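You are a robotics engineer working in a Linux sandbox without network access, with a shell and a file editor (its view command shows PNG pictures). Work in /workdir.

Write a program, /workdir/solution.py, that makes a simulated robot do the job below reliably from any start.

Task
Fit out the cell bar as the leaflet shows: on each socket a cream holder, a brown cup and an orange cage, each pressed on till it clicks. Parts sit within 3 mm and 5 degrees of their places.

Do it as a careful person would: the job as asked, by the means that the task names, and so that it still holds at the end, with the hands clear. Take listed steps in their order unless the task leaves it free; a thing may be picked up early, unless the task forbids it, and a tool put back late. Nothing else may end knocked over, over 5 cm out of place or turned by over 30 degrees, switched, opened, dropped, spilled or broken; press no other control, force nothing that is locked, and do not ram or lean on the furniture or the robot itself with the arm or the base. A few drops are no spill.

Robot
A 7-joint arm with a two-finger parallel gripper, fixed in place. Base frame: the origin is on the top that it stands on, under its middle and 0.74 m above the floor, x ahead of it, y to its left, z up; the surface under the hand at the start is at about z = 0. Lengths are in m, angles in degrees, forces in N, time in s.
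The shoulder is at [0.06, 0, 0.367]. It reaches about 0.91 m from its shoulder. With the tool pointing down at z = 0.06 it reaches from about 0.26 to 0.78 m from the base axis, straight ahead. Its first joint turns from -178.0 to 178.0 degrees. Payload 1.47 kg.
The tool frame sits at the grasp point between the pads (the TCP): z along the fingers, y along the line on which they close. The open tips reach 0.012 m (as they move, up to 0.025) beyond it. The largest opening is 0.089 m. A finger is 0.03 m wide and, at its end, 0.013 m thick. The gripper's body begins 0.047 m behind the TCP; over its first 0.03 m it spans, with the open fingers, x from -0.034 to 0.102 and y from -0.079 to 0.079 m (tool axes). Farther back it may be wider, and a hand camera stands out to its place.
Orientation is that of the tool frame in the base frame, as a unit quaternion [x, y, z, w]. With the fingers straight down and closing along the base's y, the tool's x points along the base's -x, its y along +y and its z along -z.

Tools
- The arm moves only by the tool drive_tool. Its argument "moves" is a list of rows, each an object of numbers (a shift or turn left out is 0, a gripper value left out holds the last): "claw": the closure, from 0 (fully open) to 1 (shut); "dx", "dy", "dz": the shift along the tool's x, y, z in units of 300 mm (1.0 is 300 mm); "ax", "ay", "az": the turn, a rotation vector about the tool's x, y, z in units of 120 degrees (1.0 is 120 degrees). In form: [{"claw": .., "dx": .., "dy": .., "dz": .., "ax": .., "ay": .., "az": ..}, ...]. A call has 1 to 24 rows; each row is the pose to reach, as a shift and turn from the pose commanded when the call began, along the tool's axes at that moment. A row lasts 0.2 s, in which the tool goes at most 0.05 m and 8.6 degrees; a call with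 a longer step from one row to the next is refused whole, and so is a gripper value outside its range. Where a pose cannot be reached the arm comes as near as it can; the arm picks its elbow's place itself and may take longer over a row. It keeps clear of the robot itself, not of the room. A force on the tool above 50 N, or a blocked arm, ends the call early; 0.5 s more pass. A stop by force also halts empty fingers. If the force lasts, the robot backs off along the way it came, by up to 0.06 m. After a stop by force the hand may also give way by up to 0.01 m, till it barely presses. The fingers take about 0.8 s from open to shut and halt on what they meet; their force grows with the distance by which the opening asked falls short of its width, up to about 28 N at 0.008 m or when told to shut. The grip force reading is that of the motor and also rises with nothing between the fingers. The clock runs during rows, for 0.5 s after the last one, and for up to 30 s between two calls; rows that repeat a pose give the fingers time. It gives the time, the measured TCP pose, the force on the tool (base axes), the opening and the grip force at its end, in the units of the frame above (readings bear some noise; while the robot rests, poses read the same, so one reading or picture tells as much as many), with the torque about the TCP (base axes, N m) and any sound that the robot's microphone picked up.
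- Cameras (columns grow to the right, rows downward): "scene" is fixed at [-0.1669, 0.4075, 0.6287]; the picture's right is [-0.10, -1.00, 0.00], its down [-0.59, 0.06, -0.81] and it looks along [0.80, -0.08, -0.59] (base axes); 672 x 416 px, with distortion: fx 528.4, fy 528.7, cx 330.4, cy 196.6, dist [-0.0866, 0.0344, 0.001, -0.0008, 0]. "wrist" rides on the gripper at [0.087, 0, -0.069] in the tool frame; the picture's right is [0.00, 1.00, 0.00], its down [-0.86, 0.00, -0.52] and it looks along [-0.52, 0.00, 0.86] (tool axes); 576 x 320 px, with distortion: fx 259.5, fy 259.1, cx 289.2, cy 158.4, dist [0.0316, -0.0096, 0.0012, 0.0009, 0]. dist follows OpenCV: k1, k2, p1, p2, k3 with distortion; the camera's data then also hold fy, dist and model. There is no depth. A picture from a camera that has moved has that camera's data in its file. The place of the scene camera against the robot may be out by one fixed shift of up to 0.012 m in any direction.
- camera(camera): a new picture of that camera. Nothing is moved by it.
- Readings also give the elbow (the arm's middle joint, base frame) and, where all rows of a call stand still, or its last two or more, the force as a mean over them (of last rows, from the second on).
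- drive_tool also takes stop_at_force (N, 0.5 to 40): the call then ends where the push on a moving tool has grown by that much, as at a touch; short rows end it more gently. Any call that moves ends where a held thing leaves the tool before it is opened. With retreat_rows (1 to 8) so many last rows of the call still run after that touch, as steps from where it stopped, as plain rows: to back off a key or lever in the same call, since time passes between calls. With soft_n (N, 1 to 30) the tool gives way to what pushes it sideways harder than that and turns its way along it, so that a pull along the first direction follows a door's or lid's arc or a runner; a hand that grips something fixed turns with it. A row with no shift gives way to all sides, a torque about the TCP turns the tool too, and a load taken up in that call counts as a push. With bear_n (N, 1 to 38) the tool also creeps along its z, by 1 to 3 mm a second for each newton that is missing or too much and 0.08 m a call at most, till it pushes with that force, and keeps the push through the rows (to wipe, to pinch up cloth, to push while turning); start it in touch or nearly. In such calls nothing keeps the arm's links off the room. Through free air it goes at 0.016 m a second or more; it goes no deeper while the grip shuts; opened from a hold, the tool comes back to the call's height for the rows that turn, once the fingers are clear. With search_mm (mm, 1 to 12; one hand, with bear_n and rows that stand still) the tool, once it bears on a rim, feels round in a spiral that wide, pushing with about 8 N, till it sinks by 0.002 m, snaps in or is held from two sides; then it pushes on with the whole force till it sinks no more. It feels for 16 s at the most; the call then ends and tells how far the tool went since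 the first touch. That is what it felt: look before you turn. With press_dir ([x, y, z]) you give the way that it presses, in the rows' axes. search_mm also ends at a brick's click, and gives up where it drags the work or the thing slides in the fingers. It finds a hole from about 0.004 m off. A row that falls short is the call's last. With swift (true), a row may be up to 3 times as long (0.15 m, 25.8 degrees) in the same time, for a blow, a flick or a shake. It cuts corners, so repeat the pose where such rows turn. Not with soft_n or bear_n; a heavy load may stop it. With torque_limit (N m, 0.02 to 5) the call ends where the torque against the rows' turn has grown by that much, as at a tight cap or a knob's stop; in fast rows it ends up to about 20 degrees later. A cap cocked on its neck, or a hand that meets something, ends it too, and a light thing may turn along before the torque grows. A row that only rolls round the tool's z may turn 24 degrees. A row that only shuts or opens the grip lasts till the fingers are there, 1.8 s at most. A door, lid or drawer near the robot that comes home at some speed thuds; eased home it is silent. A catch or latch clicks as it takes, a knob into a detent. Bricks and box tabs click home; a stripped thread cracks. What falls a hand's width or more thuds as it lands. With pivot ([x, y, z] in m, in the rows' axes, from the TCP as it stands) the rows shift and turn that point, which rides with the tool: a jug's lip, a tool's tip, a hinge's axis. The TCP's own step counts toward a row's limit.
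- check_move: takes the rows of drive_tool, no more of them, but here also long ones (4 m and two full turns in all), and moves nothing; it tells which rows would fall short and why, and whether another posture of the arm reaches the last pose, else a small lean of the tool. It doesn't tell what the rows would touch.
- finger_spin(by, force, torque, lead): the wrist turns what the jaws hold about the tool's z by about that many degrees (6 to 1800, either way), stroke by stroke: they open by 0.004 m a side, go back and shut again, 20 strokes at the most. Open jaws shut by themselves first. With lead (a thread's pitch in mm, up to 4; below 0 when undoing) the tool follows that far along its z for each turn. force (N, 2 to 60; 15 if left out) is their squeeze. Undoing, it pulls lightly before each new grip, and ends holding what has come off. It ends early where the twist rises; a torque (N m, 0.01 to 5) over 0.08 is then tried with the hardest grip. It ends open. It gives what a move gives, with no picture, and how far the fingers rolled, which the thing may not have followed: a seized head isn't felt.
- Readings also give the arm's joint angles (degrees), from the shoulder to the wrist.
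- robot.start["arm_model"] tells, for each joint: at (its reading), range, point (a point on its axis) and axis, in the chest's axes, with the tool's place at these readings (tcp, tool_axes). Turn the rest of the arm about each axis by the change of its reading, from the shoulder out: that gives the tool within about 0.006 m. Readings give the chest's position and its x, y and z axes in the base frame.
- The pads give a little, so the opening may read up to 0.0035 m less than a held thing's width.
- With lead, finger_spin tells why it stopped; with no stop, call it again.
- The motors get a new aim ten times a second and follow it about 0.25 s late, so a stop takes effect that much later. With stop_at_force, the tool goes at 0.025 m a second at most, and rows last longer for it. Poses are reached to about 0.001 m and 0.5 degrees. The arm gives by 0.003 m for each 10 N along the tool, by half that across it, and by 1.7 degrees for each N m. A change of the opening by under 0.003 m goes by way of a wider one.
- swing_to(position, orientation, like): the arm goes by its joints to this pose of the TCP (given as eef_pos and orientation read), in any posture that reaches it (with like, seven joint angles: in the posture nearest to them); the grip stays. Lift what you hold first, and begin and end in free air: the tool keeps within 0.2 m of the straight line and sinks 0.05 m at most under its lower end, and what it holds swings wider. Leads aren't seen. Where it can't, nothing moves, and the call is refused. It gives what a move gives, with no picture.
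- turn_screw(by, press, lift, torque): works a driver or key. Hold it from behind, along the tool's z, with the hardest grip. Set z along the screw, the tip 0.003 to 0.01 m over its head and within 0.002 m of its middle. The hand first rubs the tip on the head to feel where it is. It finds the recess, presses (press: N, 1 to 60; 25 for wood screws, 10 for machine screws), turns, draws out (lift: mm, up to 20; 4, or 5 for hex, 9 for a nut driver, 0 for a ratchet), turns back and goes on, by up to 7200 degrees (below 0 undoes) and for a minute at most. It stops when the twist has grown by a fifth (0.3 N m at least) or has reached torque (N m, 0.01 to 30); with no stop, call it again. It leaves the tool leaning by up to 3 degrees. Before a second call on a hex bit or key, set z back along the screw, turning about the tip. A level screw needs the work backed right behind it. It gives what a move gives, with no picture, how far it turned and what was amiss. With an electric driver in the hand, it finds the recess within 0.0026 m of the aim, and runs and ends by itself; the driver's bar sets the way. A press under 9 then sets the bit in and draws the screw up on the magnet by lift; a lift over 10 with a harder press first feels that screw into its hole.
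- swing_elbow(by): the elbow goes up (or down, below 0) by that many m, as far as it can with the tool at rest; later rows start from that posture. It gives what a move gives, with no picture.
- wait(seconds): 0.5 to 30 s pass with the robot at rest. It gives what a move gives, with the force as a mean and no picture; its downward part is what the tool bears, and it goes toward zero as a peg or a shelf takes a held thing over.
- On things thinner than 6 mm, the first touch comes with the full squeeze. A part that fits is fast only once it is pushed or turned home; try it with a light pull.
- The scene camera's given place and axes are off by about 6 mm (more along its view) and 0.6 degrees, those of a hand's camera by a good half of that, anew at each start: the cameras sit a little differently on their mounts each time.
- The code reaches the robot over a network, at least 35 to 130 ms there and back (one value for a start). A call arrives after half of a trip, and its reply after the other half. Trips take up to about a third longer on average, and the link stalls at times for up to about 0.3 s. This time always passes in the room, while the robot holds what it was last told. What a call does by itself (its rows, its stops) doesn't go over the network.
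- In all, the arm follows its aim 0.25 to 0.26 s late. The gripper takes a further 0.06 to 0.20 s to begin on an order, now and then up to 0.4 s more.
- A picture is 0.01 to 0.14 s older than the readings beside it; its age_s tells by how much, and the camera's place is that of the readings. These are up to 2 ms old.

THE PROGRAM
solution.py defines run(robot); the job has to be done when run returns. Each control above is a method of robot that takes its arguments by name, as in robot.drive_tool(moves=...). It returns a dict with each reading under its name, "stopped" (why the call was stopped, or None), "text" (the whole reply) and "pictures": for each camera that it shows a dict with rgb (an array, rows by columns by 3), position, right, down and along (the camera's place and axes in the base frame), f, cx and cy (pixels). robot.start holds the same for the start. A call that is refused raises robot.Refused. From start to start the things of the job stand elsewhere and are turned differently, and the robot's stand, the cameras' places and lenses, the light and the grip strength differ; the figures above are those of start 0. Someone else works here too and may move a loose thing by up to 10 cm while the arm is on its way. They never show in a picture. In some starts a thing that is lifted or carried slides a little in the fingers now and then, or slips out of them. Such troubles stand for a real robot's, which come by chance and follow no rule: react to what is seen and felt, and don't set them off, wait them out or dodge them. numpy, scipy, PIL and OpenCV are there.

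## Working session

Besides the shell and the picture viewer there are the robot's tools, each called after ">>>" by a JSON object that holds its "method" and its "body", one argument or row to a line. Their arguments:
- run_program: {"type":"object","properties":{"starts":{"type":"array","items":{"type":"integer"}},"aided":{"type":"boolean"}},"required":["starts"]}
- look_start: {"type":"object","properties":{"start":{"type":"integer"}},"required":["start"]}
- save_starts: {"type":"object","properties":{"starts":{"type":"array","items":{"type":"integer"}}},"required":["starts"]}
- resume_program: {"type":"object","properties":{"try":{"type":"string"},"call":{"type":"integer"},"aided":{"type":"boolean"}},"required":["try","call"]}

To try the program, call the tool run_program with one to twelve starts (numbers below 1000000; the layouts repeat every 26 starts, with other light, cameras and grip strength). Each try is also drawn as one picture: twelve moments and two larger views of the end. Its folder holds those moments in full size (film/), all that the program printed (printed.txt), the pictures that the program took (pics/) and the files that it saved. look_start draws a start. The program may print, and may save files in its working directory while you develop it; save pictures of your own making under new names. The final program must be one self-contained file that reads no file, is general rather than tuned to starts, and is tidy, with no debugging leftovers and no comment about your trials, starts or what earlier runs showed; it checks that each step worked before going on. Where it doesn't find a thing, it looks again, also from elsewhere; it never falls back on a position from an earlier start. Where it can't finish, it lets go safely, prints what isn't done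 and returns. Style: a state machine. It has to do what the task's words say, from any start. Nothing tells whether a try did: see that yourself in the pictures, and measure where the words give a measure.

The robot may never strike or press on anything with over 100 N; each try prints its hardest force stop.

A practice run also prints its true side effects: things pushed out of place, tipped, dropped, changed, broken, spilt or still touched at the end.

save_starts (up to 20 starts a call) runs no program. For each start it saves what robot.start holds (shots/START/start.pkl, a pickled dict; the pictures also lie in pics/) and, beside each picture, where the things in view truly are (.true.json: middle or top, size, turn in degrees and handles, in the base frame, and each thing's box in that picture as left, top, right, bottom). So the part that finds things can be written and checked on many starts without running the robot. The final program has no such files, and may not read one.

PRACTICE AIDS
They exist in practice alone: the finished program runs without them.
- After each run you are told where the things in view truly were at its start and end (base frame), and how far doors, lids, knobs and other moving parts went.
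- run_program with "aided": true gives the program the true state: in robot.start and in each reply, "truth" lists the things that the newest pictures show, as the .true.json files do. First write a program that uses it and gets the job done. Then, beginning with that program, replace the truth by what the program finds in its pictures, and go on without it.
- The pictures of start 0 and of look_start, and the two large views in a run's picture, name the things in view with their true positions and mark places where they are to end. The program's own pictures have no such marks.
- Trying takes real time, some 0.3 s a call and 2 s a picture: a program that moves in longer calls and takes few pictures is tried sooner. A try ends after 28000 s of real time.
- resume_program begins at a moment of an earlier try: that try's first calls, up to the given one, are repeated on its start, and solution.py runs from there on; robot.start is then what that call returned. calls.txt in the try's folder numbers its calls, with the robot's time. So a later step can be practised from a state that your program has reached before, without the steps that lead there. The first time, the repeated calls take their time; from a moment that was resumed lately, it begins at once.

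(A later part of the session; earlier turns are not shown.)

View /tmp/m113.png

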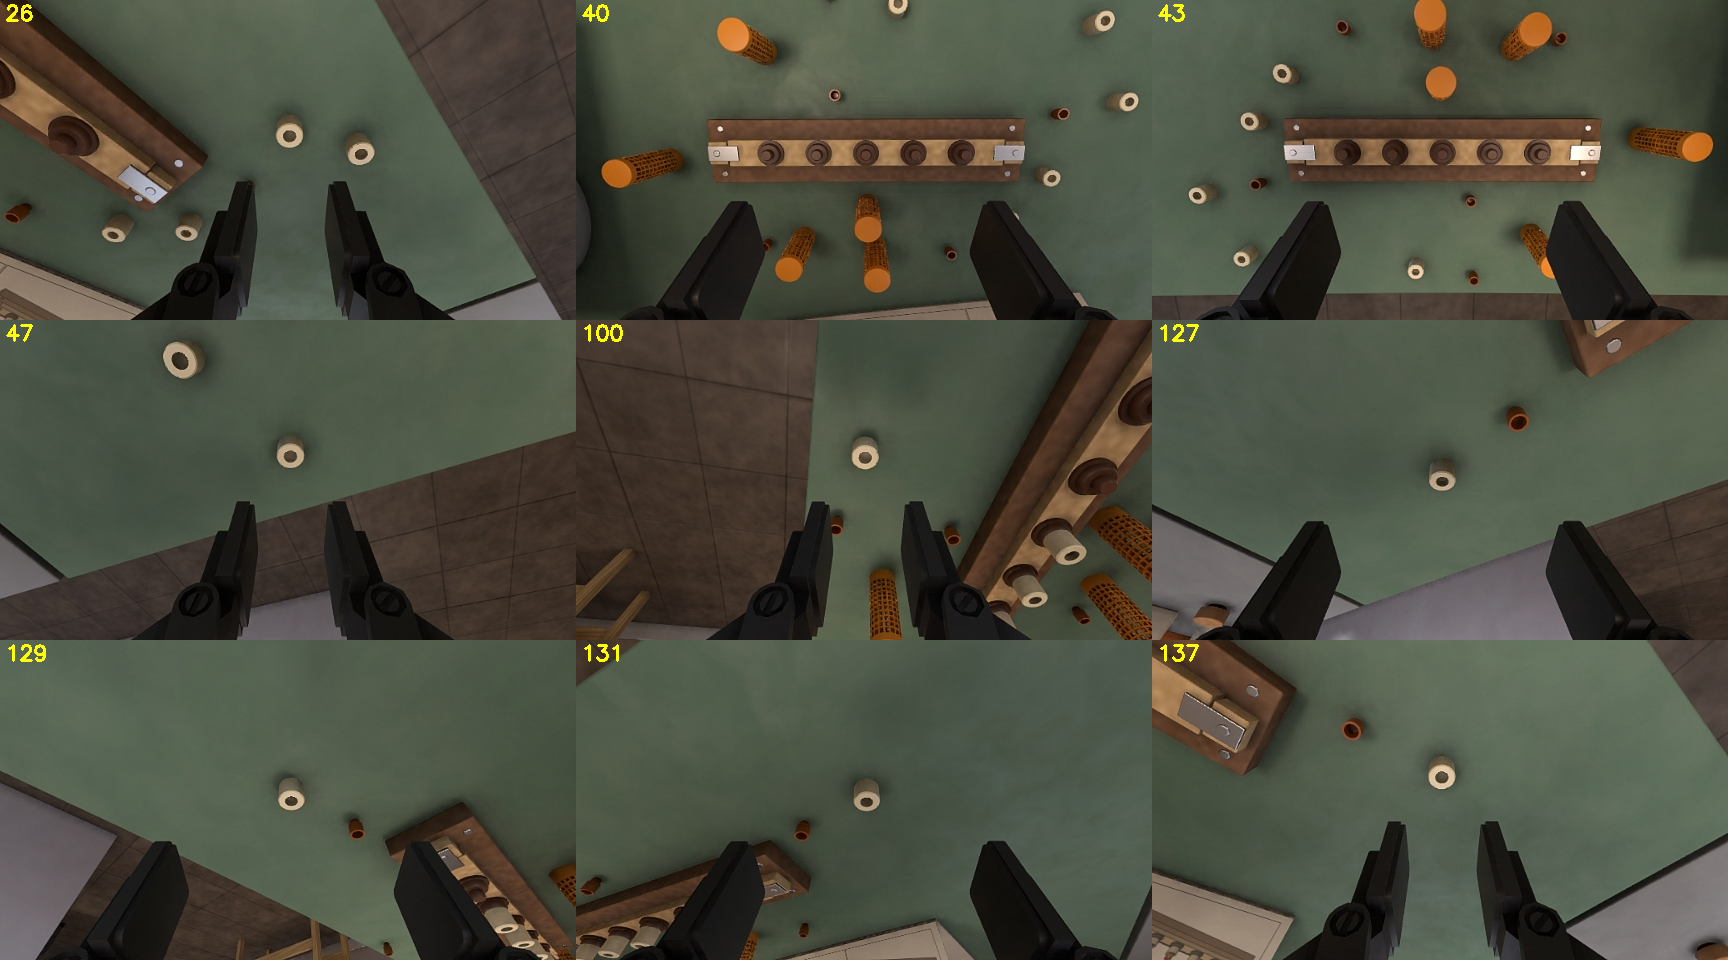

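View /tmp/m116.png

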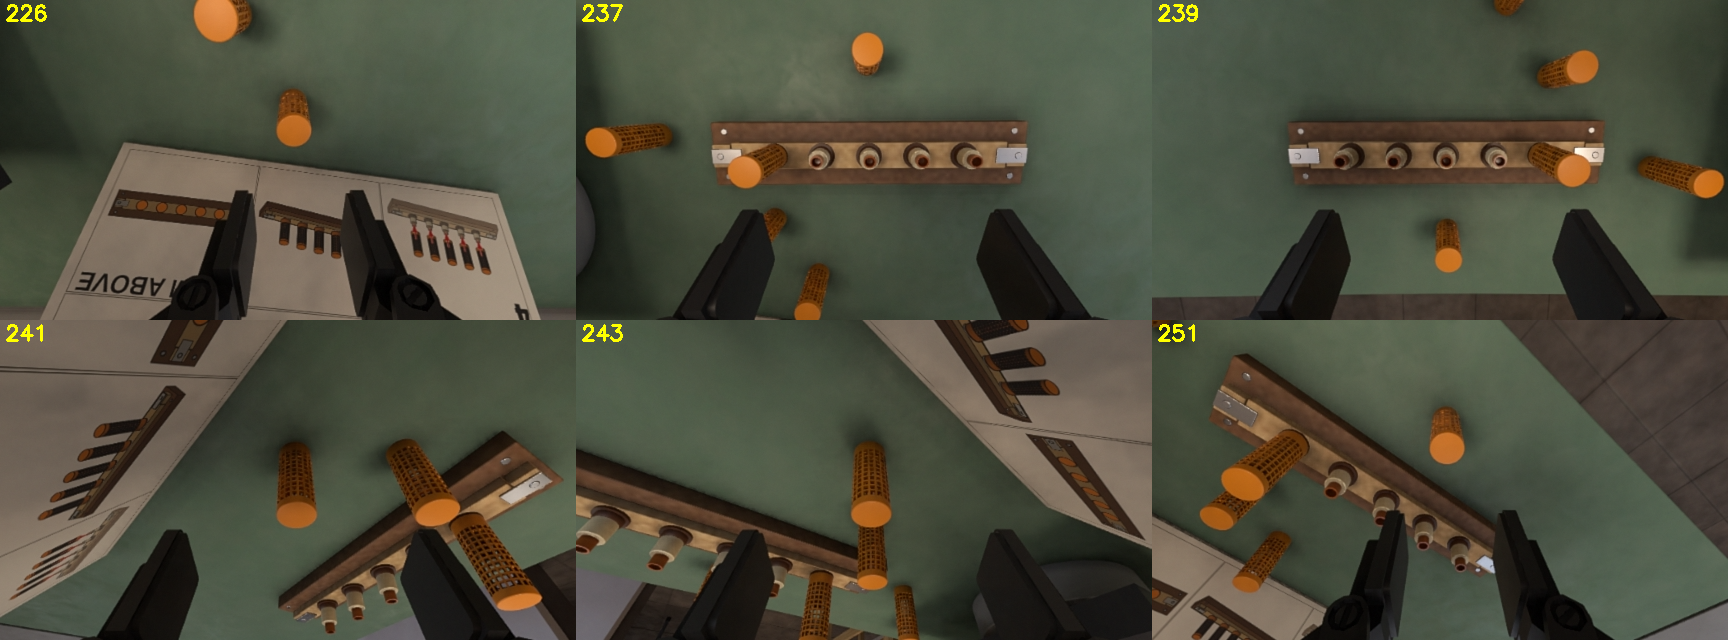

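```bash
cd /workdir; ls src exp; cat exp/rec.py; cat lib.py; cat src/46_find.py
```

```text
exp:
base.py
e1.py
e10.py
e11.py
e12.py
e2.py
e3.py
e4.py
e5.py
e6.py
e7.py
e8.py
e9.py
rec.py

src:
10_head.py
20_view.py
30_arm.py
40_world.py
45_edges.py
46_find.py
50_hand.py
60_plan.py
70_job.py


import pickle as _pickle, time as _time, io as _io, contextlib as _ctx, re as _re, copy as _copy
_CAP = globals().get('_CAP', (900, 1500))
class _Recorder:
    def __init__(self, robot):
        self._r = robot; self.t0 = _time.time(); self.start = robot.start; self.Refused = robot.Refused; self.log = [('start', {}, robot.start)]; self.states = []
    def __getattr__(self, name):
        f = getattr(self._r, name)
        def call(**kw):
            if len(self.log) > _CAP[0] or _time.time() - self.t0 > _CAP[1]:
                raise SystemExit('DEV CAP')
            try:
                rep = f(**kw)
            except self.Refused as e:
                self.log.append((name, kw, {'refused': str(e)})); raise
            self.log.append((name, kw, rep)); return rep
        return call
def _desc(p):
    return '%s(%.3f,%.3f,%.3f %s%s)' % (p.kind.name, *p.centre, 'up' if p.upright else 'ly%.0f' % bearing(p.axis) if p.lying else 'down', '?' if p.doubtful else '')
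def _wrap(name):
    f = getattr(Job, name)
    def g(self):
        w = self.world; before = list(w.parts); n = len(_rec.log)
        _rec.states.append((n, name, self.hand.mount.copy(), w.bar and (w.bar.origin, w.bar.angle), w.leaflet and (w.leaflet.origin, w.leaflet.angle), list(w.fitted),
                            [(KINDS.index(p.kind), p.centre.copy(), p.axis.copy(), p.doubtful, p.studied, bool(self.errand and p is self.errand.part)) for p in w.parts]))
        print('#%d %s' % (n, name), end=' ')
        load = self.hand.load
        out = f(self)
        if name == 'choose' and out is State.APPROACH:
            e = self.errand; print('\n ', _desc(e.part), '->', e.index, 'tilt %.0f/%.0f x %.3f cost %.1f' % (np.degrees(np.arcsin(e.pose.axes[2, 0])), e.tilt, e.load.centre[0], e.cost), end=' ')
        if name == 'press':
            print('miss', (1000 * (self.hand.pose.carries(load).centre - UP * load.kind.height / 2 - at_height(self.place, load.kind.seat))).round(1), end=' ')
        if name == 'survey':
            print(self.hand.mount.round(4), w.bar, [sum(p.kind is k for p in w.parts) for k in KINDS], [_desc(p) for p in w.parts if p.doubtful], end=' ')
        elif name not in ('take', 'put_down'):
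            print(*['+' + _desc(p) for p in w.parts if p not in before], *['-' + _desc(p) for p in before if p not in w.parts], end=' ')
        return out
    setattr(Job, name, g)
for _s in State:
    if _s is not State.DONE: _wrap(_s.name.lower())
_run = run
def run(robot):
    global _rec
    _rec = rec = _Recorder(robot); t = _time.time(); c = _time.process_time(); out = _io.StringIO()
    try:
        with _ctx.redirect_stdout(out):
            _run(rec)
    finally:
        _pickle.dump(rec.log, open('log.pkl', 'wb')); _pickle.dump(rec.states, open('states.pkl', 'wb')); open('dbg.txt', 'w').write(out.getvalue())
        print('\n'.join(m[:130] for m in _re.findall(r'(?:[A-Z_]{4,}: |!!|Not done|All five).*', out.getvalue())[:22]))
        print('real %.0f s cpu %.0f s' % (_time.time() - t, _time.process_time() - c))
import glob
def build(upto='99'):
    return ''.join(open(f).read() for f in sorted(glob.glob('/workdir/src/*.py')) if f.split('/')[-1][:2]<=upto)
open('/workdir/_sol.py','w').write(build())
from _sol import *
import pickle,json,time,sys,os
from mont import mont
np.set_printoptions(precision=4, suppress=True, linewidth=170)
def load(run): 
    import glob
    return pickle.load(open(glob.glob(f'/workdir/runs/*{run}/log.pkl')[-1] if not run.startswith('runs') else run+'/log.pkl','rb'))
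def pics(log,cam='wrist'):
    return [(i,r['pictures'][cam]) for i,(n,k,r) in enumerate(log) if n=='camera' and cam in r['pictures']]
KN={'cup holder':HOLDER,'cell cup':CUP,'queen cage':CAGE}
class Fake:
    Refused=Exception
    def __init__(s,start): s.start=start
def views_of(log,mount=None):
    h=Hand(Fake(log[0][2]),World()); out=[]
    if mount is not None: h.mount=mount
    for i,(n,k,r) in enumerate(log):
        if 'eef_pos' in r: h.read(r)
        if n=='camera' and 'wrist' in r['pictures']:
            v=h.view(dict(r['pictures']['wrist'],fingers=h.fingers())); v.idx=i; v.pose=h.pose; v.gap=h.gap; v.truth=r.get('truth'); out.append(v)
    return out
def truth_parts(s):
    T=[t for c in ('scene','wrist') for t in json.load(open(f'/workdir/shots/{s%26}/pics/000_{c}.true.json'))['things'] if t['name'] in KN]
    return [Part(KN[n],np.array([*c[:2],KN[n].height/2])) for n,c in {(t['name'],tuple(t['centre'])) for t in T}]
SURV={7:'007_start7',21:'007_start21',**{s:f'008_start{s}' for s in (16,19,20,24,3)}}


# ---------------------------------------------------------------- finding the loose parts

def contour(view, kind, centres, axes):
    """For parts placed so: points on their outlines as this view sees them, and the outward ways."""
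    ray = unit(centres - view.eye)
    side = unit(np.cross(ray, axes) + 1e-9)
    lengthwise = np.cross(side, ray)
    turns = np.radians([0, 30, 60, 88, -30, -60, -88])
    outward = np.cos(turns)[:, None] * lengthwise[:, None] + np.sin(turns)[:, None] * side[:, None]
    radial = unit(outward - np.sum(outward * axes[:, None], -1, keepdims=True) * axes[:, None])
    half = axes[:, None] * kind.height / 2
    top, foot = half + kind.radius * radial, -half - kind.rings[0][1] * radial
    flank = np.array([-0.2, 0.4])[:, None] * half + kind.radius * side[:, None]
    points = np.concatenate([top, foot, flank, flank - 2 * kind.radius * side[:, None]], axis=1)
    ways = np.concatenate([outward, -outward] + [s * side[:, None] for s in (1, 1, -1, -1)], axis=1)
    return centres[:, None] + points, ways


def mean_shown(values):
    """The mean of each row, or nan where much of the row is hidden."""
    shown = np.mean(~np.isnan(values), axis=-1)
    return np.where(shown > 0.65, np.nan_to_num(values).mean(axis=-1) / np.maximum(shown, 0.65), np.nan)


def likeness(views, kind, centres, axes):
    """How well the outlines of parts placed so match the pictures: 1 at best, nan where none shows them."""
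    scores = []
    for view in views:
        points, ways = contour(view, kind, centres, axes)
        margin = (0.0012 + 1.2 * np.linalg.norm(centres - view.eye, axis=1) / view.focal[0])[:, None, None]
        core = 0.7 * centres[:, None] + 0.3 * points[:, ::2]
        inner = view.sample(view.tints[kind], np.concatenate([points - margin * ways, core], axis=1))
        outer = view.pick((1 - view.tints[kind]) * (1 + view.plain) / 2, view.project(points + margin * ways))
        scores.append(mean_shown(inner) + mean_shown(outer) - 1)
    count = np.sum(~np.isnan(scores), axis=0)
    return np.where(count > 0, np.nansum(scores, axis=0) / (count + 0.05), np.nan)


def match(views, part):
    return likeness(views, part.kind, part.centre[None], part.axis[None])[0]


def markedness(views, part):
    """How clearly the pictures show a part's marks where it has them."""
    falls = [0.0]
    for mark in part.kind.marks:
        rings = part.outline(24, mark)
        end = {0: -1, part.kind.height: 1}.get(mark[0][0])
        normals = end * part.axis if end else unit(rings[0] - rings[0].mean(axis=0))
        for view in views:
            bright, dark = view.sample(view.light, rings)
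            falls += list((bright - dark)[np.sum(unit(view.eye - rings[0]) * normals, axis=1) > 0.45])
    return np.nanmean(np.clip(falls, -0.7, 0.7))


def fitness(views, world, part):
    """How likely it is that a part stands or lies just so; one that has not been handled is hardly on its head."""
    odds = 0.03 if part.upright else 0 if part.lying or part.kind in world.handled else -0.15
    return np.nan_to_num(match(views, part)) + 0.3 * markedness(views, part) + odds


def tinted_spots(views, kind, z):
    """Places at height z that have the kind's colour in most pictures that show them."""
    spots = [np.zeros((0, 3))]
    for view in views:
        core = cv2.erode((view.tints[kind] > 0.5).astype(np.uint8), np.ones((3, 3), np.uint8))
        rows, columns = np.nonzero(core & view.in_the_open())
        if len(rows):
            spots.append(view.onto_plane(np.c_[columns, rows], z))
    step = 0.003 if kind is CAGE else 0.0015
    spots = np.unique(np.round(np.vstack(spots)[:, :2] / step), axis=0) * step
    spots = np.c_[spots, np.full(len(spots), z)][np.hypot(*spots.T) < 1.0]
    spots = spots[::len(spots) // 30000 + 1]
    votes = [np.nan_to_num(view.sample(view.tints[kind], spots[None])[0] - 0.5) for view in views if len(spots)]
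    return spots[np.sum(votes, axis=0) > 0] if votes else spots


def placings(views, world, kind):
    """Centres and axes worth trying for parts of a kind: standing or lying, on the table or on the bar."""
    centres, axes = [], []
    lying = heading(np.arange(0, 180, 10 if kind is CAGE else 30))
    for floor in (0, BOARD[2], STRIP[2]):
        for height, ways in ((kind.height / 2, [UP]), (kind.radius, lying)):
            spots = tinted_spots(views, kind, floor + height)
            spots = spots[(world.floor(spots) == floor) & (world.fixed_distance(spots) > 0)]
            spots = spots[::len(spots) // 1500 + 1]
            centres += [spots] * len(ways)
            axes += [np.tile(way, (len(spots), 1)) for way in ways]
    return centres, axes


def spot_parts(views, world, kind):
    """The parts of a kind that the pictures show. Each is then marked as hiding what lies behind it."""
    centres, axes = placings(views, world, kind)
    scores = np.concatenate([np.nan_to_num(likeness(views, kind, c, a)) if len(c) else [] for c, a in zip(centres, axes)])
    centres, axes = np.vstack(centres), np.vstack(axes)
    scores -= 0.03 * (world.floor(centres) > 0)
    parts = []
    while len(scores) and scores.max() > 0.55:
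        best = np.argmax(scores)
        near = rod_distance(centres, centres[best], axes[best], kind.radius, kind.height / 2) < 0.8 * kind.radius
        rivals = [np.argmax(scores * group) for group in (near & (axes[:, 2] > 0), near & (axes[:, 2] == 0))]
        guesses = [Part(kind, centres[k], axes[k]) for k in rivals if near[k] and scores[k] > 0.3]
        guesses = [guess for guess in guesses + [guess.flipped() for guess in guesses] if is_there(views, guess)]
        scores[near] = 0
        if guesses:
            parts.append(max(guesses, key=lambda guess: fitness(views, world, guess)))
            cover_parts(views, parts[-1:], 1)
    return parts


def sharpen(views, part):
    """Moves a part onto its edges; gives their median miss in pixels."""
    miss = np.inf
    for reach in (4, 2):
        edges = [e for view in views if len((e := part_edges(view, part, reach)).points) > 20]
        if not edges:
            return np.inf

        def misses(x, edges=edges):
            turn = Rotation.from_rotvec(x[2] * part.lying * UP)
            out = [e.misses(turn.apply(e.points - part.centre) + part.centre + at_height(x, 0) / 1000) - x[3] for e in edges]
            return np.concatenate(out + [x * [0.1, 0.1, 1, 1]])

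        fit = least_squares(misses, np.zeros(4), loss="cauchy", f_scale=0.2 * reach, x_scale=[1, 1, 0.1, 1], max_nfev=15)
        part.centre = part.centre + at_height(fit.x, 0) / 1000
        part.axis = Rotation.from_rotvec(fit.x[2] * UP).apply(part.axis)
        miss = float(np.median(np.abs(fit.fun)))
    return miss


def is_there(views, part):
    """Moves a part onto its edges and tells if it shows there; where it has no edges, its outline has to match closely."""
    miss, score = sharpen(views, part), match(views, part)
    return score > 0.85 if np.isinf(miss) else miss < 1 and score > 0.5


def vanished(views, part):
    """Whether a picture shows bare table where the part should be."""
    core = 0.5 * (part.outline(6).reshape(1, -1, 3) + part.centre)
    return any(np.mean(view.sample(view.table, core) > 0.5) > 0.6 for view in views)


def confirm(views, part):
    """Sets a known part's place more exactly; False if the pictures speak against it."""
    if np.isnan(match(views, part)):
        return True
    closer = Part(part.kind, part.centre, part.axis)
    if not (sharpen(views, closer) < 1 and match(views, closer) > 0.55):
        return False
    part.centre = closer.centre
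    return True


def cover_parts(views, parts, margin=2):
    for view in views:
        for part in parts:
            view.cover(part.outline(), margin)


def update_parts(views, world, target=None):
    """Strikes out the parts that have gone, checks the target part and adds new ones."""
    for view in views:
        view.cover(box_skin(*PLATE, 0.02), 2)
        for index in range(len(SOCKETS)):
            radius, top = world.stack(index)
            view.cover(np.array([circle(world.socket(index) + z * UP, radius, 12) for z in (STRIP[2], top)]), 1)
    world.parts = [part for part in world.parts if not vanished(views, part)]
    cover_parts(views, [part for part in world.parts if not part.doubtful and part is not target])
    if target in world.parts:
        target.doubtful = not (target.studied or confirm(views, target))
        cover_parts(views, [target])
    for kind in (CAGE, HOLDER, CUP):
        cover_parts(views, [part for part in world.parts if part.doubtful and part.kind is kind])
        if min(world.fitted) <= KINDS.index(kind):
            world.parts += spot_parts(views, world, kind)


def shows_on_socket(views, world, index, kind):
    """Whether a socket carries a part of the kind; None unless the pictures agree on it."""
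    top = world.socket(index) + UP * (kind.seat + kind.height)
    disc = np.vstack([circle(top, share * kind.radius, 12) for share in (0.3, 0.6, 0.85)])[None]
    signs = [ramp(mean_shown(view.sample(view.red - view.blue, disc))[0], *kind.warmth) for view in views]
    verdicts = {bool(sign > 0.5) for sign in signs if not np.isnan(sign)}
    return verdicts.pop() if len(verdicts) == 1 else None


def cage_on_socket(views, world, index):
    """A cage that has come down on a socket, straight or aslant; or None."""
    lean, yaw, shift, z = (a.ravel() for a in np.meshgrid(np.arange(0, 61, 4), np.arange(0, 360, 12), np.arange(-2, 3) * 0.004,
                                                          np.arange(CAGE.seat, CAGE.meets + 0.005, 0.004)))
    axes = -tool_axes(yaw, lean)[:, :, 2]
    centres = world.socket(index) + shift[:, None] * heading(yaw) + z[:, None] * UP + axes * CAGE.height / 2
    scores = np.nan_to_num(likeness(views, CAGE, centres, axes))
    best = np.argmax(scores)
    return Part(CAGE, centres[best], axes[best], doubtful=False, studied=True) if scores[best] > 0.6 else None


def perched(views, world, index):
    """A loose part that has landed on top of a fitted one of its kind; or None."""
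    kind = KINDS[world.fitted[index] - 1]
    fitted, loose = (Part(kind, world.socket(index) + UP * (kind.seat + share * kind.height), doubtful=False, studied=True)
                     for share in (0.5, 1.5))
    return loose if is_there(views, loose) and fitness(views, world, loose) > max(fitness(views, world, fitted), 0.8) else None


def find_table(views, world):
    """Places on the table that are well away from its edges and from large things."""
    grid = plane_grid(world.bar, 0.5, 0.5, 0.01, 0.0)
    table = np.max([np.nan_to_num(view.sample(view.table, grid)) for view in views], axis=0) > 0.5
    table |= (world.distance(grid) < 0.015) & (world.fixed_distance(grid) > 0.015)
    table = cv2.medianBlur(table.astype(np.uint8), 3)
    margins = 0.01 * cv2.distanceTransform(np.pad(table, 1), cv2.DIST_L2, 5)[1:-1, 1:-1]
    return grid[margins > 0.045]
```

```bash
cd /workdir && cat src/*.py exp/rec.py > solution.py && cat dbg.sh
```

```text
#!/bin/bash
# dbg.sh RUN from to : compact state log
tr '#' '\n' < runs/$1/dbg.txt | grep -v '^ *$' | grep -v '^[0-9]* \(choose\|carry\|take\|let_go\|approach\) *$' | awk -v a=${2:-0} -v b=${3:-9999} '{ if ($1 ~ /^[0-9]+$/) n=$1; if (n>=a && n<=b) print }' | cut -c1-${4:-200}
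```

>>> {"method": "run_program", "body": {
  "starts": [113],
  "aided": false
}}

```text
start 113: the program ran to its end; ended at 473 s after 252 calls; force stops 0; side effects: none; picture: runs/049_start113/film.png
truly, at the start (base frame, m): cup holder middle [0.677, 0.205, 0.008], turned -38.0 degrees; cell cup middle [0.401, 0.236, 0.008], turned -37.0 degrees; queen cage middle [0.451, -0.047, 0.034], turned -56.0 degrees; cup holder middle [0.606, -0.006, 0.008], turned 115.0 degrees; cell cup middle [0.542, -0.052, 0.008], turned 2.0 degrees; queen cage middle [0.215, 0.063, 0.034], turned 80.0 degrees; cup holder middle [0.647, 0.044, 0.008], turned -135.0 degrees; cell cup middle [0.32, -0.041, 0.008], turned 69.0 degrees; queen cage middle [0.331, 0.181, 0.034], turned -21.0 degrees; cup holder middle [0.632, 0.175, 0.008], turned -55.0 degrees; cell cup middle [0.407, 0.135, 0.008], turned 13.0 degrees; queen cage middle [0.442, 0.007, 0.034], turned 7.0 degrees; cup holder middle [0.472, 0.223, 0.008], turned 137.0 degrees; cell cup middle [0.65, 0.114, 0.008], turned 128.0 degrees; queen cage middle [0.364, -0.035, 0.034], turned -13.0 degrees
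truly, at the end (base frame, m): queen cage middle [0.44, 0.075, 0.065], turned -36.0 degrees; queen cage middle [0.54, 0.075, 0.065], turned 60.0 degrees; queen cage middle [0.34, 0.075, 0.065], turned -40.0 degrees; queen cage middle [0.49, 0.075, 0.065], turned 16.0 degrees; queen cage middle [0.39, 0.075, 0.065], turned 77.0 degrees; cell bar leaflet middle [0.508, -0.226, 0.133], turned -173.0 degrees
All five holders, cups and cages are on.
real 521 s cpu 28 s
```

```bash
cd /workdir && cp final_v2.py solution.py && head -c 3500 runs/049_start113/dbg.txt
```

```text
#1 find_bar  #3 survey [-0.0007  0.0039  0.0065 -0.0009 -0.0011 -0.0004] Frame(origin=array([0.44048072, 0.07535464, 0.        ]), angle=np.float64(-0.009146805145939171)) [5, 5, 5] [] #19 choose 
  holder(0.632,0.175,0.008 up) -> 0 tilt 0/0 x 0.000 cost 0.6  #19 approach  #22 take #27 carry  #28 press miss [-0.1 -0.5 -0.2]  #33 let_go  #35 choose 
  holder(0.647,0.044,0.008 up) -> 1 tilt 0/0 x 0.000 cost 0.0  #35 approach  #37 take #41 carry  #42 press miss [ 0.1 -0.1 -0.4]  #47 let_go  #49 choose 
  holder(0.607,-0.005,0.008 up) -> 2 tilt 0/0 x 0.000 cost 0.0  #49 approach  #51 take #56 carry  #57 press miss [ 1.  -0.2 -0.2]  #62 let_go  #64 choose 
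  holder(0.473,0.224,0.008 up) -> 3 tilt 0/0 x 0.000 cost 0.0  #64 approach  #66 take #71 carry  #72 press miss [ 0.4 -0.2 -0.2]  #76 let_go  #78 choose 
  holder(0.677,0.205,0.008 up) -> 4 tilt 0/0 x 0.000 cost 0.0  #78 approach  #80 take #85 carry  #86 press miss [ 0.7 -0.3 -0.1]  #91 let_go  #93 choose  #93 inspect  #98 choose 
  cup(0.402,0.236,0.007 up) -> 0 tilt 0/0 x 0.000 cost 0.0  #98 approach  #101 take #105 carry  #106 press miss [-0.1 -0.   0.1]  #111 let_go  #113 choose 
  cup(0.542,-0.050,0.007 up) -> 1 tilt 0/0 x 0.000 cost 0.0  #113 approach  #115 take #120 carry  #121 press miss [-0.1  0.2  0.1]  #126 let_go  #128 choose 
  cup(0.650,0.115,0.007 up) -> 2 tilt 0/0 x 0.000 cost 0.0  #128 approach  #130 take #134 carry  #135 press miss [ 0.  -0.3 -0.1]  #139 let_go  #141 choose 
  cup(0.408,0.135,0.007 up) -> 3 tilt 0/0 x 0.000 cost 0.1  #141 approach  #143 take #147 carry  #148 press miss [ 0.1  0.1 -0.2]  #152 let_go  #154 choose 
  cup(0.320,-0.040,0.007 up) -> 4 tilt 0/0 x 0.000 cost 1.2  #154 approach  #156 take #161 carry  #162 press miss [ 0.6 -0.3  0.2]  #167 let_go  #169 choose  #169 inspect  #174 choose 
  cage(0.331,0.182,0.034 up) -> 0 tilt 0/0 x 0.000 cost 0.0  #174 approach  #177 take #182 carry  #183 press miss [-0.4  0.1  0.2]  #188 let_go  #190 choose 
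  cage(0.364,-0.034,0.034 up) -> 1 tilt 0/0 x 0.000 cost 0.4  #190 approach  #192 take #197 carry  #198 press miss [-1.1  0.1 -0. ]  #203 let_go  #205 choose 
  cage(0.451,-0.046,0.034 up) -> 2 tilt 0/0 x 0.000 cost 0.1  #205 approach  #207 take #211 carry  #212 press miss [-0.8 -0.1 -0.1]  #217 let_go  #219 choose 
  cage(0.442,0.008,0.034 up) -> 3 tilt 0/0 x 0.000 cost 0.0  #219 approach  #221 take #225 carry  #226 press miss [-0.7 -0.3  0.2]  #230 let_go  #232 choose 
  cage(0.215,0.064,0.034 up) -> 4 tilt -20/-20 x 0.013 cost 5.2  #232 approach  #234 take #239 carry  #240 press miss [-0.6 -0.6  0.4]  #245 let_go  #247 choose  #247 inspect  #252 choose  #252 park  All five holders, cups and cages are on.
```

```bash
cd /workdir && cmp solution.py final_v2.py && echo "clean build in place"; cat runs/048_start113/pics/026_wrist.json; echo; cat src/50_hand.py
```

```text
clean build in place
{"position": [0.5665, 0.2314, 0.1823], "right": [0.6431, 0.7657, 0.0007], "down": [0.6541, -0.5498, 0.5195], "along": [0.3982, -0.3337, -0.8545], "f": 259.5, "cx": 289.2, "cy": 158.4, "fy": 259.1, "dist": [0.0316, -0.0096, 0.0012, 0.0009, 0], "model": "radial", "age_s": 0.04}


# ---------------------------------------------------------------- moving the hand

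@dataclass
class Pose:
    position: np.ndarray
    axes: np.ndarray
    joints: np.ndarray = None

    def carries(self, load):
        """A load at this pose, in the base frame."""
        return Part(load.kind, self.position + self.axes @ load.centre, self.axes @ load.axis)


class Hand:
    """Drives the robot and keeps track of the measured and the commanded pose."""

    def __init__(self, robot, world):
        self.robot, self.world = robot, world
        self.linkage = Linkage(robot.start)
        self.heard_pop = False                # a fitted part has been heard coming loose
        self.read(robot.start)
        self.aim = self.pose
        self.mount = np.zeros(6)
        self.load = None                      # the held part, in the tool's frame
        self.hold_gap = 0.0
        self.barred = []                      # postures that have led to nothing
        wrist = robot.start["pictures"]["wrist"]
        self.eye = (np.array(wrist["position"]) - self.pose.position) @ self.pose.axes
        self.gaze = np.array(wrist["along"]) @ self.pose.axes

    def read(self, reply):
        self.pose = Pose(np.array(reply["eef_pos"], float), Rotation.from_quat(reply["orientation"]).as_matrix(),
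                         np.radians(reply["joint angles"]))
        self.gap = reply["finger_gap"]
        self.heard_pop |= "pop" in str(reply.get("heard"))
        self.reply = reply
        return reply

    def picture(self):
        """A wrist picture, with the fingers' places in it."""
        picture = self.robot.camera(camera="wrist")["pictures"]["wrist"]
        return dict(picture, fingers=self.fingers())

    def fingers(self):
        points = finger_points(self.gap)
        return [self.pose.position + points[side] @ self.pose.axes.T for side in (points[:, 1] > 0, points[:, 1] <= 0)]

    def view(self, picture, bar=None):
        view = View(picture, self.mount)
        for finger in picture["fingers"]:
            view.cover(finger, 2 if self.mount.any() else 12)
        if bar:
            view.allow_for(bar, self.world.leaflet)
        return view

    def drive(self, rows, **options):
        try:
            return self.read(self.robot.drive_tool(moves=rows, **options))
        except self.robot.Refused as refusal:
            raise Trouble(f"a move was refused: {refusal}") from None

    def wait(self, seconds):
        self.read(self.robot.wait(seconds=seconds))

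    def set_gap(self, gap):
        if abs(gap - self.gap) > 0.002:
            self.drive([{"claw": float(np.clip(1 - gap / FULL_GAP, 0, 1))}])

    def hold(self, load):
        self.load, self.hold_gap = load, self.gap

    def check_hold(self):
        if abs(self.gap - self.hold_gap) > 0.002:
            raise Trouble(f"the {self.load.kind.name} has slipped: the fingers are {1000 * self.gap:.1f} mm apart")

    def line(self, position, step=0.04, **options):
        """A straight move that keeps the hand's turn; False if it was stopped on the way."""
        shift = (position - self.aim.position) @ self.aim.axes
        count = int(np.clip(np.ceil(np.linalg.norm(shift) / step), 1, 23))
        rows = [dict(zip(("dx", "dy", "dz"), (shift * min(k / count, 1) / 0.3).tolist())) for k in range(1, count + 2)]
        stopped = self.drive(rows, **options)["stopped"]
        self.aim = Pose(self.pose.position if stopped else np.array(position), self.aim.axes)
        return not stopped

    def rise(self, z):
        if self.pose.position[2] < z - 0.01:
            self.line(at_height(self.aim.position, z))

    def reach(self, position, way):
        """Comes gently along `way` to just this position, taking up the joints' play; False if it touched something."""
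        near = position - 0.004 * way + self.aim.position - self.pose.position
        if not self.line(near, stop_at_force=6) or "leant on" in self.reply["text"]:
            return False
        for _ in range(2):
            miss = position - self.pose.position
            if np.linalg.norm(miss) > 0.0006 and not self.line(self.aim.position + miss):
                return False
        return True

    def bear(self, rows=24, **options):
        """Presses straight down; True if something clicked."""
        reply = self.drive([{}] * rows, bear_n=10, press_dir=(-UP @ self.pose.axes).tolist(), **options)
        self.aim = Pose(self.pose.position, self.aim.axes)
        return "snap" in str(reply.get("heard"))

    def straighten(self):
        """Stands the upper arm upright, where the first and the third joint can trade their turns freely."""
        first, third, last = self.pose.joints[[0, 2, 6]]
        if abs(np.degrees(third)) < 20:
            return
        around = np.radians(bearing(self.pose.position - self.linkage.shoulder))
        joints = np.array([first, 0, around - first, np.radians(112), 0, np.radians(68), last])
        position, axes, _, _ = self.linkage.forward(joints[None])
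        self.travel(Pose(position[0], axes[0], joints))

    def swing(self, pose):
        """Goes by the joints to a pose; False if the robot finds no way."""
        try:
            self.read(self.robot.swing_to(position=pose.position.tolist(),
                                          orientation=Rotation.from_matrix(pose.axes).as_quat().tolist(),
                                          like=np.degrees(pose.joints).tolist()))
        except self.robot.Refused:
            return False
        self.aim = self.pose if self.reply["stopped"] else pose
        if self.reply["stopped"]:
            raise Trouble(f"a swing was stopped: {self.reply['stopped']}")
        return True

    def room(self, positions, axes, gap, load=None, skip=None, joints=None):
        """The least distance of the hand, its load and the forearm from things, for each pose."""
        fingers = finger_points(gap)
        body = np.vstack([PALM, fingers] + ([] if load is None else list(load.outline(8))))
        points = positions[:, None] + body @ axes.transpose(0, 2, 1)
        room = np.minimum(self.world.distance(points, skip).min(axis=1), points[:, :len(PALM), 2].min(axis=1))
        if joints is not None:
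            balls = self.linkage.forearm(joints)
            room = np.minimum(room, (np.minimum(self.world.distance(balls, within=0.11), balls[..., 2]) - BALLS).min(axis=1))
        return room

    def is_clear(self, start, end):
        """Whether a swing between two postures keeps off things; one that starts or ends near them may stay so."""
        share = np.linspace(0, 1, 4 + int(np.degrees(np.abs(end - start) * [1, 1, 1, 1, 0.5, 0.5, 0.3]).max() / 2))
        joints = start + share[:, None] * (end - start)
        positions, axes, _, _ = self.linkage.forward(joints)
        room = self.room(positions, axes, self.gap, self.load, joints=joints)
        sag = positions[[0, -1], 2].min() - positions[:, 2].min()
        return sag < 0.025 and room.min() >= min(0.012, room[0] - 0.003, room[-1] - 0.003)

    def detours(self, goal):
        """Higher poses with a clear swing to them and a clear one on to the goal."""
        start = self.pose.joints
        seeds = start + np.array([0.5, 0, 1, 0.25, 0.75])[:, None] * (goal.joints - start)
        places, axes, _, _ = self.linkage.forward(seeds)
        for z in (0.16, 0.21, 0.27, 0.34):
            for spots in (places, 0.45 * unit(places * [1, 1, 0])):
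                positions = spots * [1, 1, 0] + z * UP
                joints, reached = self.linkage.solve(positions, axes, seeds)
                for k in np.flatnonzero(reached & (self.room(positions, axes, self.gap, self.load, joints=joints) > 0.015)):
                    moves = np.linalg.norm(positions[k] - self.pose.position) > 0.01
                    if moves and self.is_clear(start, joints[k]) and self.is_clear(joints[k], goal.joints):
                        yield Pose(positions[k], axes[k], joints[k])

    def travel(self, goal):
        """Swings to a pose, by a detour if the direct way is not clear; False if there is no way."""
        for _ in range(4):
            if self.is_clear(self.pose.joints, goal.joints) and self.swing(goal):
                return True
            if not any(map(self.swing, self.detours(goal))):
                break
        return False

    def go(self, goal):
        if not self.travel(goal):
            self.barred.append(goal.joints)
            raise Trouble("there is no clear way for the arm")

    def vantage(self, target, distance, yaw, tilt):
        """A free pose from which the camera sees `target`, about as asked or else farther off and flatter; or None."""
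        for farther, steepest in ((0, 40), (0.03, 70), (0.1, 70)):
            turns, tilts = (a.ravel() for a in np.meshgrid(np.arange(-40, 41, 10), np.arange(-10, steepest + 1, 10)))
            axes = tool_axes(yaw + turns, tilts)
            rays = axes @ self.gaze * (distance + farther)
            positions = target - rays - axes @ self.eye
            joints, reached = self.linkage.solve(positions, axes)
            angles = np.abs(np.degrees(joints))
            sight = self.world.fixed_distance(target - np.linspace(0.15, 1, 24)[:, None, None] * rays).min(axis=0)
            free = reached & (angles[:, 4] < 100) & (sight > 0.004) & (self.room(positions, axes, FULL_GAP, joints=joints) > 0.025)
            cost = np.abs(turns) + 1.5 * np.abs(tilts - tilt) + 0.3 * angles[:, 2] + 0.09 * angles[:, 4]
            best = np.argmin(np.where(free, cost, np.inf))
            if free[best]:
                return Pose(positions[best], axes[best], joints[best])
        return None
```

```bash
cd /workdir && cat src/20_view.py src/40_world.py
```

```text
# ---------------------------------------------------------------- pictures

def ramp(values, zero, one):
    return np.clip((values - zero) / (one - zero), 0, 1)


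class View:
    """A picture with its camera. Colours are log ratios against the green table."""

    def __init__(self, picture, mount=None):
        self.rgb = np.asarray(picture["rgb"], np.float32)
        self.focal = np.array([picture["f"], picture.get("fy", picture["f"])], float)
        self.centre = np.array([picture["cx"], picture["cy"]], float)
        self.lens = np.array(picture.get("dist", np.zeros(5)), float)
        self.given_eye = np.array(picture["position"], float)
        u, _, vt = np.linalg.svd([picture["right"], picture["down"], picture["along"]])
        self.given_axes = u @ vt
        self.remount(np.zeros(6) if mount is None else mount)

        logs = np.log(cv2.GaussianBlur(self.rgb, (0, 0), 0.6) + 4)
        red, blue = logs[..., 0] - logs[..., 1], logs[..., 2] - logs[..., 1]
        green = (red + blue < -0.2) & (red < 0) & (blue < 0) & (self.rgb[..., 1] > 30)
        if green.sum() < 500:
            green[:] = True
        self.red = red - np.median(red[green])
        self.blue = blue - np.median(blue[green])
        self.light = logs[..., 1] - np.median(logs[..., 1][green])
        self.table = (self.red < 0.12) & (self.red + self.blue < 0.16) & (self.blue > -0.2)
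        self.covered = np.zeros(self.rgb.shape[:2], np.uint8)
        self.bar = self.leaflet = None
        self.plain = self.table
        self.tints = {HOLDER: ramp(self.red, 0.08, 0.16) * ramp(self.red, 0.42, 0.34) * ramp(self.light, -1.3, -0.9),
                      CUP: ramp(self.red, 0.15, 0.4),
                      CAGE: ramp(self.red, 0.25, 0.5) * ramp(self.blue, -0.1, -0.3)}

    def shape(self, points, margin):
        """The pixels that a convex thing fills."""
        mask = np.zeros_like(self.covered)
        points = points.reshape(-1, 3)
        points = points[(points - self.eye) @ self.axes[2] > 0.01]
        if len(points):
            hull = cv2.convexHull(self.project(points).round().astype(np.int32))
            cv2.polylines(cv2.fillConvexPoly(mask, hull, 1), [hull], True, 1, 2 * margin)
        return mask

    def cover(self, points, margin):
        """Marks the picture as hidden behind a convex thing."""
        self.covered |= self.shape(points, margin)

    def allow_for(self, bar, leaflet):
        """Takes the bar and the leaflet as further grounds: before them, colours have to be clearer to count."""
        self.bar, self.leaflet = bar, leaflet
        board = np.any([self.shape(bar.to_base(box_skin((-x, -y, 0), (x, y, top), 0.03)), 2) for x, y, top in (BOARD, CLAMPS)], axis=0)
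        self.add_ground(board, ramp(self.red, 0.33, 0.29) * ramp(self.blue, 0.13, 0.08) * ramp(self.blue, -0.3, -0.2))
        if leaflet:
            x, y, z = box_skin((-LEAFLET[0], -0.01, 0), (LEAFLET[0], 0, LEAFLET[2]), 0.03).T
            sheet = self.shape(leaflet.to_base(np.c_[x, y + z * np.tan(LEAFLET_LEAN), z]), 2) > 0
            white = self.blue[sheet & (self.paper() > 0.5)]
            if len(white):
                self.add_ground(sheet, ramp(self.blue - np.median(white), -0.015, -0.045))

    def add_ground(self, ground, cream):
        ruddy = ramp(self.red - 0.5 * self.blue, 0.6, 0.72)
        for kind, clear in ((HOLDER, cream), (CUP, ruddy), (CAGE, ruddy)):
            self.tints[kind] = self.tints[kind] * np.where(ground, clear, 1).astype(np.float32)
        self.plain = self.plain | ground

    def in_the_open(self):
        """The pixels that are neither hidden nor part of some large thing."""
        size = int(0.09 * self.focal[0] / self.eye[2])
        shown = self.covered == 0
        return shown & (cv2.blur((shown & ~self.plain).astype(np.float32), (size, size)) < 0.45)

    def hides(self, points):
        """Which of these points lie behind the bar or the leaflet."""
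        hidden = np.zeros(points.shape[:-1], bool)
        if self.bar:
            local, eye = self.bar.to_local(points), self.bar.to_local(self.eye)
            for x, y, top in (BOARD, CLAMPS[:2] + STRIP[2:]):
                share = (top - local[..., 2:]) / np.maximum(eye[2] - local[..., 2:], 1e-3)
                hidden |= (share[..., 0] > 0.01) & np.all(np.abs(local + share * (eye - local))[..., :2] < (x, y), axis=-1)
        if self.leaflet:
            local, eye = self.leaflet.to_local(points), self.leaflet.to_local(self.eye)
            share = local @ LEAFLET_FACE / ((local - eye) @ LEAFLET_FACE + 1e-9)
            x, _, z = np.moveaxis(local + share[..., None] * (eye - local), -1, 0)
            hidden |= (share > 0.04) & (share < 1) & (np.abs(x) < LEAFLET[0]) & (z < LEAFLET[2])
        return hidden

    def remount(self, mount):
        """Corrects the camera's pose by a shift and a turn along its own axes."""
        self.eye = self.given_eye + mount[:3] @ self.given_axes
        self.axes = Rotation.from_rotvec(mount[3:]).as_matrix() @ self.given_axes

    def project(self, points):
        local = (np.asarray(points) - self.eye) @ self.axes.T
        depth = np.maximum(local[..., 2], 1e-4)
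        x, y = np.clip(local[..., 0] / depth, -1.7, 1.7), np.clip(local[..., 1] / depth, -1.7, 1.7)
        k1, k2, p1, p2, k3 = self.lens
        r2 = x * x + y * y
        gain = 1 + r2 * (k1 + r2 * (k2 + r2 * k3))
        bent = np.stack([x * gain + 2 * p1 * x * y + p2 * (r2 + 2 * x * x),
                         y * gain + 2 * p2 * x * y + p1 * (r2 + 2 * y * y)], -1)
        return bent * self.focal + self.centre

    def onto_plane(self, pixels, z):
        """The points at height z that these pixels show."""
        matrix = np.array([[self.focal[0], 0, self.centre[0]], [0, self.focal[1], self.centre[1]], [0, 0, 1]])
        flat = cv2.undistortPoints(np.asarray(pixels, float).reshape(-1, 1, 2), matrix, self.lens)[:, 0]
        rays = np.c_[flat, np.ones(len(flat))] @ self.axes
        return self.eye + rays * ((z - self.eye[2]) / np.minimum(rays[:, 2], -1e-3))[:, None]

    def pick(self, image, pixels, order=cv2.INTER_LINEAR):
        """The image's values at these pixels; nan where they are hidden or outside."""
        grid = pixels.astype(np.float32).reshape(-1, pixels.shape[-2], 2)
        values = cv2.remap(np.asarray(image, np.float32), grid, None, order, borderMode=cv2.BORDER_REPLICATE)
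        hidden = cv2.remap(self.covered, grid, None, cv2.INTER_NEAREST, borderValue=1)
        return np.where(hidden, np.nan, values).reshape(pixels.shape[:-1])

    def sample(self, image, points):
        return np.where(self.hides(points), np.nan, self.pick(image, self.project(points)))

    def wood(self):
        return (self.red > 0.27) & (self.blue > -0.42)

    def paper(self):
        return ((self.red > 0.12) & (self.red < 0.36) & (np.abs(self.blue) < 0.13)) * ramp(self.light, -0.7, 0.1)


def plane_grid(frame, half_x, half_y, step, z):
    x = step * np.arange(-round(half_x / step), round(half_x / step) + 1)
    y = step * np.arange(-round(half_y / step), round(half_y / step) + 1)
    return frame.to_base(np.stack(np.broadcast_arrays(x[None, :], y[:, None], z), -1))


def best_fit(grid, patches, angles):
    """Lays a pattern on maps of a grid; gives the best (score, Frame).

    Each patch is (map, weight, rectangles), a rectangle being (x0, x1, y0, y1).
    """
    step = np.linalg.norm(grid[0, 1] - grid[0, 0])
    grid_angle = bearing(grid[0, 1] - grid[0, 0])
    reach = max(np.hypot(max(-r[0], r[1]), max(-r[2], r[3])) for _, _, rs in patches for r in rs)
    span = plane_grid(Frame(np.zeros(3), 0.0), reach, reach, step, 0.0)
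    best = (-np.inf, None)
    for angle in angles:
        x, y, _ = np.moveaxis(Frame(np.zeros(3), angle - grid_angle).to_local(span), -1, 0)
        score = 0
        for values, weight, rectangles in patches:
            kernel = np.any([(x >= a) & (x <= b) & (y >= c) & (y <= d) for a, b, c, d in rectangles], axis=0)
            score = score + weight * cv2.filter2D(np.nan_to_num(values).astype(np.float32), -1,
                                                  kernel / kernel.sum(), borderType=cv2.BORDER_CONSTANT)
        peak = np.unravel_index(np.argmax(score), score.shape)
        if score[peak] > best[0]:
            best = (float(score[peak]), Frame(at_height(grid[peak], 0), float(angle)))
    return best


def spot_bar(view):
    """The bar's rough place: a long brown board with table all round it."""
    grid = plane_grid(Frame(np.array([0.2, 0.0, 0.0]), 0.0), 0.7, 0.85, 0.005, BOARD[2])
    wood, table = view.sample(view.wood(), grid), view.sample(view.table, grid)
    length, width, _ = BOARD
    body = [(-length, length, -width, width)]
    around = [(-length, length, width + 0.02, width + 0.04), (-length, length, -width - 0.04, -width - 0.02)]
    ends = [(length + 0.005, length + 0.035, -width, width), (-length - 0.035, -length - 0.005, -width, width)]
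    score, frame = best_fit(grid, [(wood, 0.55, body), (table, 0.3, around), (table, 0.15, ends)],
                            np.arange(0, 180, 3))
    return frame if score > 0.72 else None


def spot_leaflet(views, around, reach, angles):
    """The leaflet's foot: a straight edge with table before it and paper behind (+y)."""
    grid = plane_grid(around, reach, reach, 0.005, 0.0)
    table = np.max([np.nan_to_num(v.sample(v.table, grid)) for v in views], axis=0)
    paper = np.max([np.nan_to_num(v.sample(v.paper(), grid)) for v in views], axis=0) * (1 - table)
    half = LEAFLET[0]
    sides = [(half, half + 0.04, 0, 0.025), (-half - 0.04, -half, 0, 0.025)]
    patches = [(paper, 0.55, [(-half, half, 0, 0.04)]), (table, 0.35, [(-half, half, -0.03, 0)]), (table, 0.1, sides)]
    _, frame = best_fit(grid, patches, angles)
    score, frame = best_fit(grid, patches, frame.angle + np.arange(-3, 4))
    return frame if score > 0.5 else None


def find_sockets(view, rough):
    """The bar's place to a few millimetres: five dark discs on a pale strip."""
    grid = plane_grid(rough, 0.23, 0.09, 0.002, STRIP[2])
    light = np.clip(view.sample(view.light, grid), -0.6, 0.4)
    table = view.sample(view.table, grid)
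    discs = [(x - 0.01, x + 0.01, -0.01, 0.01) for x in SOCKETS]
    between = [(x + 0.017, x + 0.033, -0.012, 0.012) for x in np.r_[SOCKETS[0] - 0.05, SOCKETS]]
    flanks = [(-0.14, 0.14, 0.018, 0.028), (-0.14, 0.14, -0.028, -0.018)]
    board = [(-BOARD[0], BOARD[0], -0.025, 0.025)]
    patches = [(light, 1, between), (light, -0.6, discs), (light, -0.4, flanks), (table, -1, board)]
    score, frame = best_fit(grid, patches, rough.angle + np.arange(-9, 9.1, 0.75))
    return frame if score > 0.3 else None


# ---------------------------------------------------------------- what stands on the table

@dataclass(eq=False)
class Part:
    """A loose part: the middle of its axis, and the way from its foot to its top."""
    kind: Kind
    centre: np.ndarray
    axis: np.ndarray = field(default_factory=UP.copy)
    doubtful: bool = True         # it has to be studied before it is taken
    studied: bool = False         # it has been looked at closely from all sides

    @property
    def upright(self):
        return self.axis[2] > 0.9

    @property
    def lying(self):
        return abs(self.axis[2]) < 0.5

    def outline(self, count=16, rings=None):
        """Points round its rings, one row a ring."""
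        across = unit(np.cross(self.axis, [0.6, 0.8, 0] if abs(self.axis[2]) > 0.7 else UP))
        ring = heading(np.arange(count) * 360 / count)[:, :2] @ [across, np.cross(self.axis, across)]
        return np.array([self.centre + (h - self.kind.height / 2) * self.axis + r * ring for h, r in rings or self.kind.rings])

    def flipped(self):
        return Part(self.kind, self.centre, -self.axis)

    def settled(self):
        """How it comes to rest when it is let go at the table."""
        if abs(self.axis[2]) > 0.8:
            return Part(self.kind, at_height(self.centre, self.kind.height / 2), UP * np.sign(self.axis[2]))
        return Part(self.kind, at_height(self.centre, self.kind.radius), unit(at_height(self.axis, 0)))


def rod_distance(points, centre, axis, radius, half_length):
    offset = points - centre
    along = offset @ axis
    across = np.sqrt(np.maximum(np.einsum("...i,...i", offset, offset) - along ** 2, 0))
    return np.maximum(across - radius, np.abs(along) - half_length)


def box_distance(points, low, high):
    outside = np.maximum(np.asarray(low) - points, points - np.asarray(high))
    return np.maximum(np.maximum(outside[..., 0], outside[..., 1]), outside[..., 2])


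class World:
    """The bar, the leaflet and the parts as last seen."""

    def __init__(self):
        self.bar = None
        self.leaflet = None
        self.leaflet_doubt = 0.03
        self.parts = []
        self.table = np.zeros((0, 3))         # places that are known to be on the table
        self.handled = set()                  # the kinds of which a part has been lost or put down
        self.fitted = [0] * len(SOCKETS)      # how many parts each socket carries

    def socket(self, index):
        return self.bar.to_base([SOCKETS[index], 0, 0])

    def along_bar(self):
        """The bearing of the bar's end that points away from the robot."""
        return self.bar.angle + 180 * (abs(wrap(self.bar.angle - bearing(self.bar.origin))) > 90)

    def fixed_distance(self, points):
        """From the robot's stand, its posts, the leaflet and the rest of the room."""
        gaps = [box_distance(points, *PLATE)] + [rod_distance(points, middle, UP, *size) for middle, *size in POSTS]
        if self.bar:
            gaps.append(np.maximum(FENCE[0] - np.abs(self.bar.to_local(points)[..., 0]), points[..., 2] - FENCE[1]))
        if self.bar and self.leaflet:
            gaps.append(WALL - self.bar.to_local(points)[..., 1] * np.sign(self.bar.to_local(self.leaflet.origin)[1]))
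        if self.leaflet:
            local = self.leaflet.to_local(points)
            face, (x, y, z) = local @ LEAFLET_FACE, np.moveaxis(local, -1, 0)
            doubt = self.leaflet_doubt - 0.011 * ramp(z, 0.04, 0.02)       # fingertips may brush its foot
            gaps.append(np.max([face, np.abs(x) - LEAFLET[0] - 0.035, y - LEAFLET[1], z - LEAFLET[2]], axis=0) - doubt)
        return np.min(gaps, axis=0)

    def bar_distance(self, points):
        """From the board, the strip and its clamps."""
        local = self.bar.to_local(points)
        boxes = [box_distance(local, (-x, -y, -1), (x, y, top)) for x, y, top in (BOARD, STRIP)]
        return np.min(boxes + [box_distance(np.abs(local), (CLAMPED, -1, -1), CLAMPS)], axis=0)

    def stack(self, index):
        """The radius and the top of what stands on a socket."""
        kind = KINDS[self.fitted[index] - 1]
        if not self.fitted[index]:
            return 0.011, SOCKET_RINGS[-1][0]
        return max(kind.radius, 0.011), kind.seat + kind.height

    def floor(self, points):
        """The height of what parts at these points rest on; they may hang over its edge."""
        local = np.abs(self.bar.to_local(points))
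        board, strip, clamps = (top * np.all(local[..., :2] - 0.005 < (x, y), axis=-1) for x, y, top in (BOARD, STRIP, CLAMPS))
        return np.max([board, strip, clamps * (local[..., 0] > CLAMPED)], axis=0)

    def distance(self, points, skip=None, within=0.04):
        """From everything but the table, true up to `within`; `skip` is a part or a socket's index to leave out."""
        gaps = self.fixed_distance(points)
        low = points[..., 2] < CAGE.meets + CAGE.height + within
        points, near = points[low], gaps[low]
        rods = [(p.centre, p.axis, p.kind.radius, p.kind.height / 2) for p in self.parts if p is not skip]
        if self.bar:
            near = np.minimum(near, self.bar_distance(points))
            rods += [(self.socket(k), UP, *self.stack(k)) for k in range(len(SOCKETS)) if k != skip]
        for centre, axis, radius, half_length in rods if len(points) else ():
            if box_distance(at_height(centre, points[0, 2]), points.min(0), points.max(0)) < within + CAGE.height / 2:
                near = np.minimum(near, rod_distance(points, centre, axis, radius, half_length))
        gaps[low] = near
        return gaps
```

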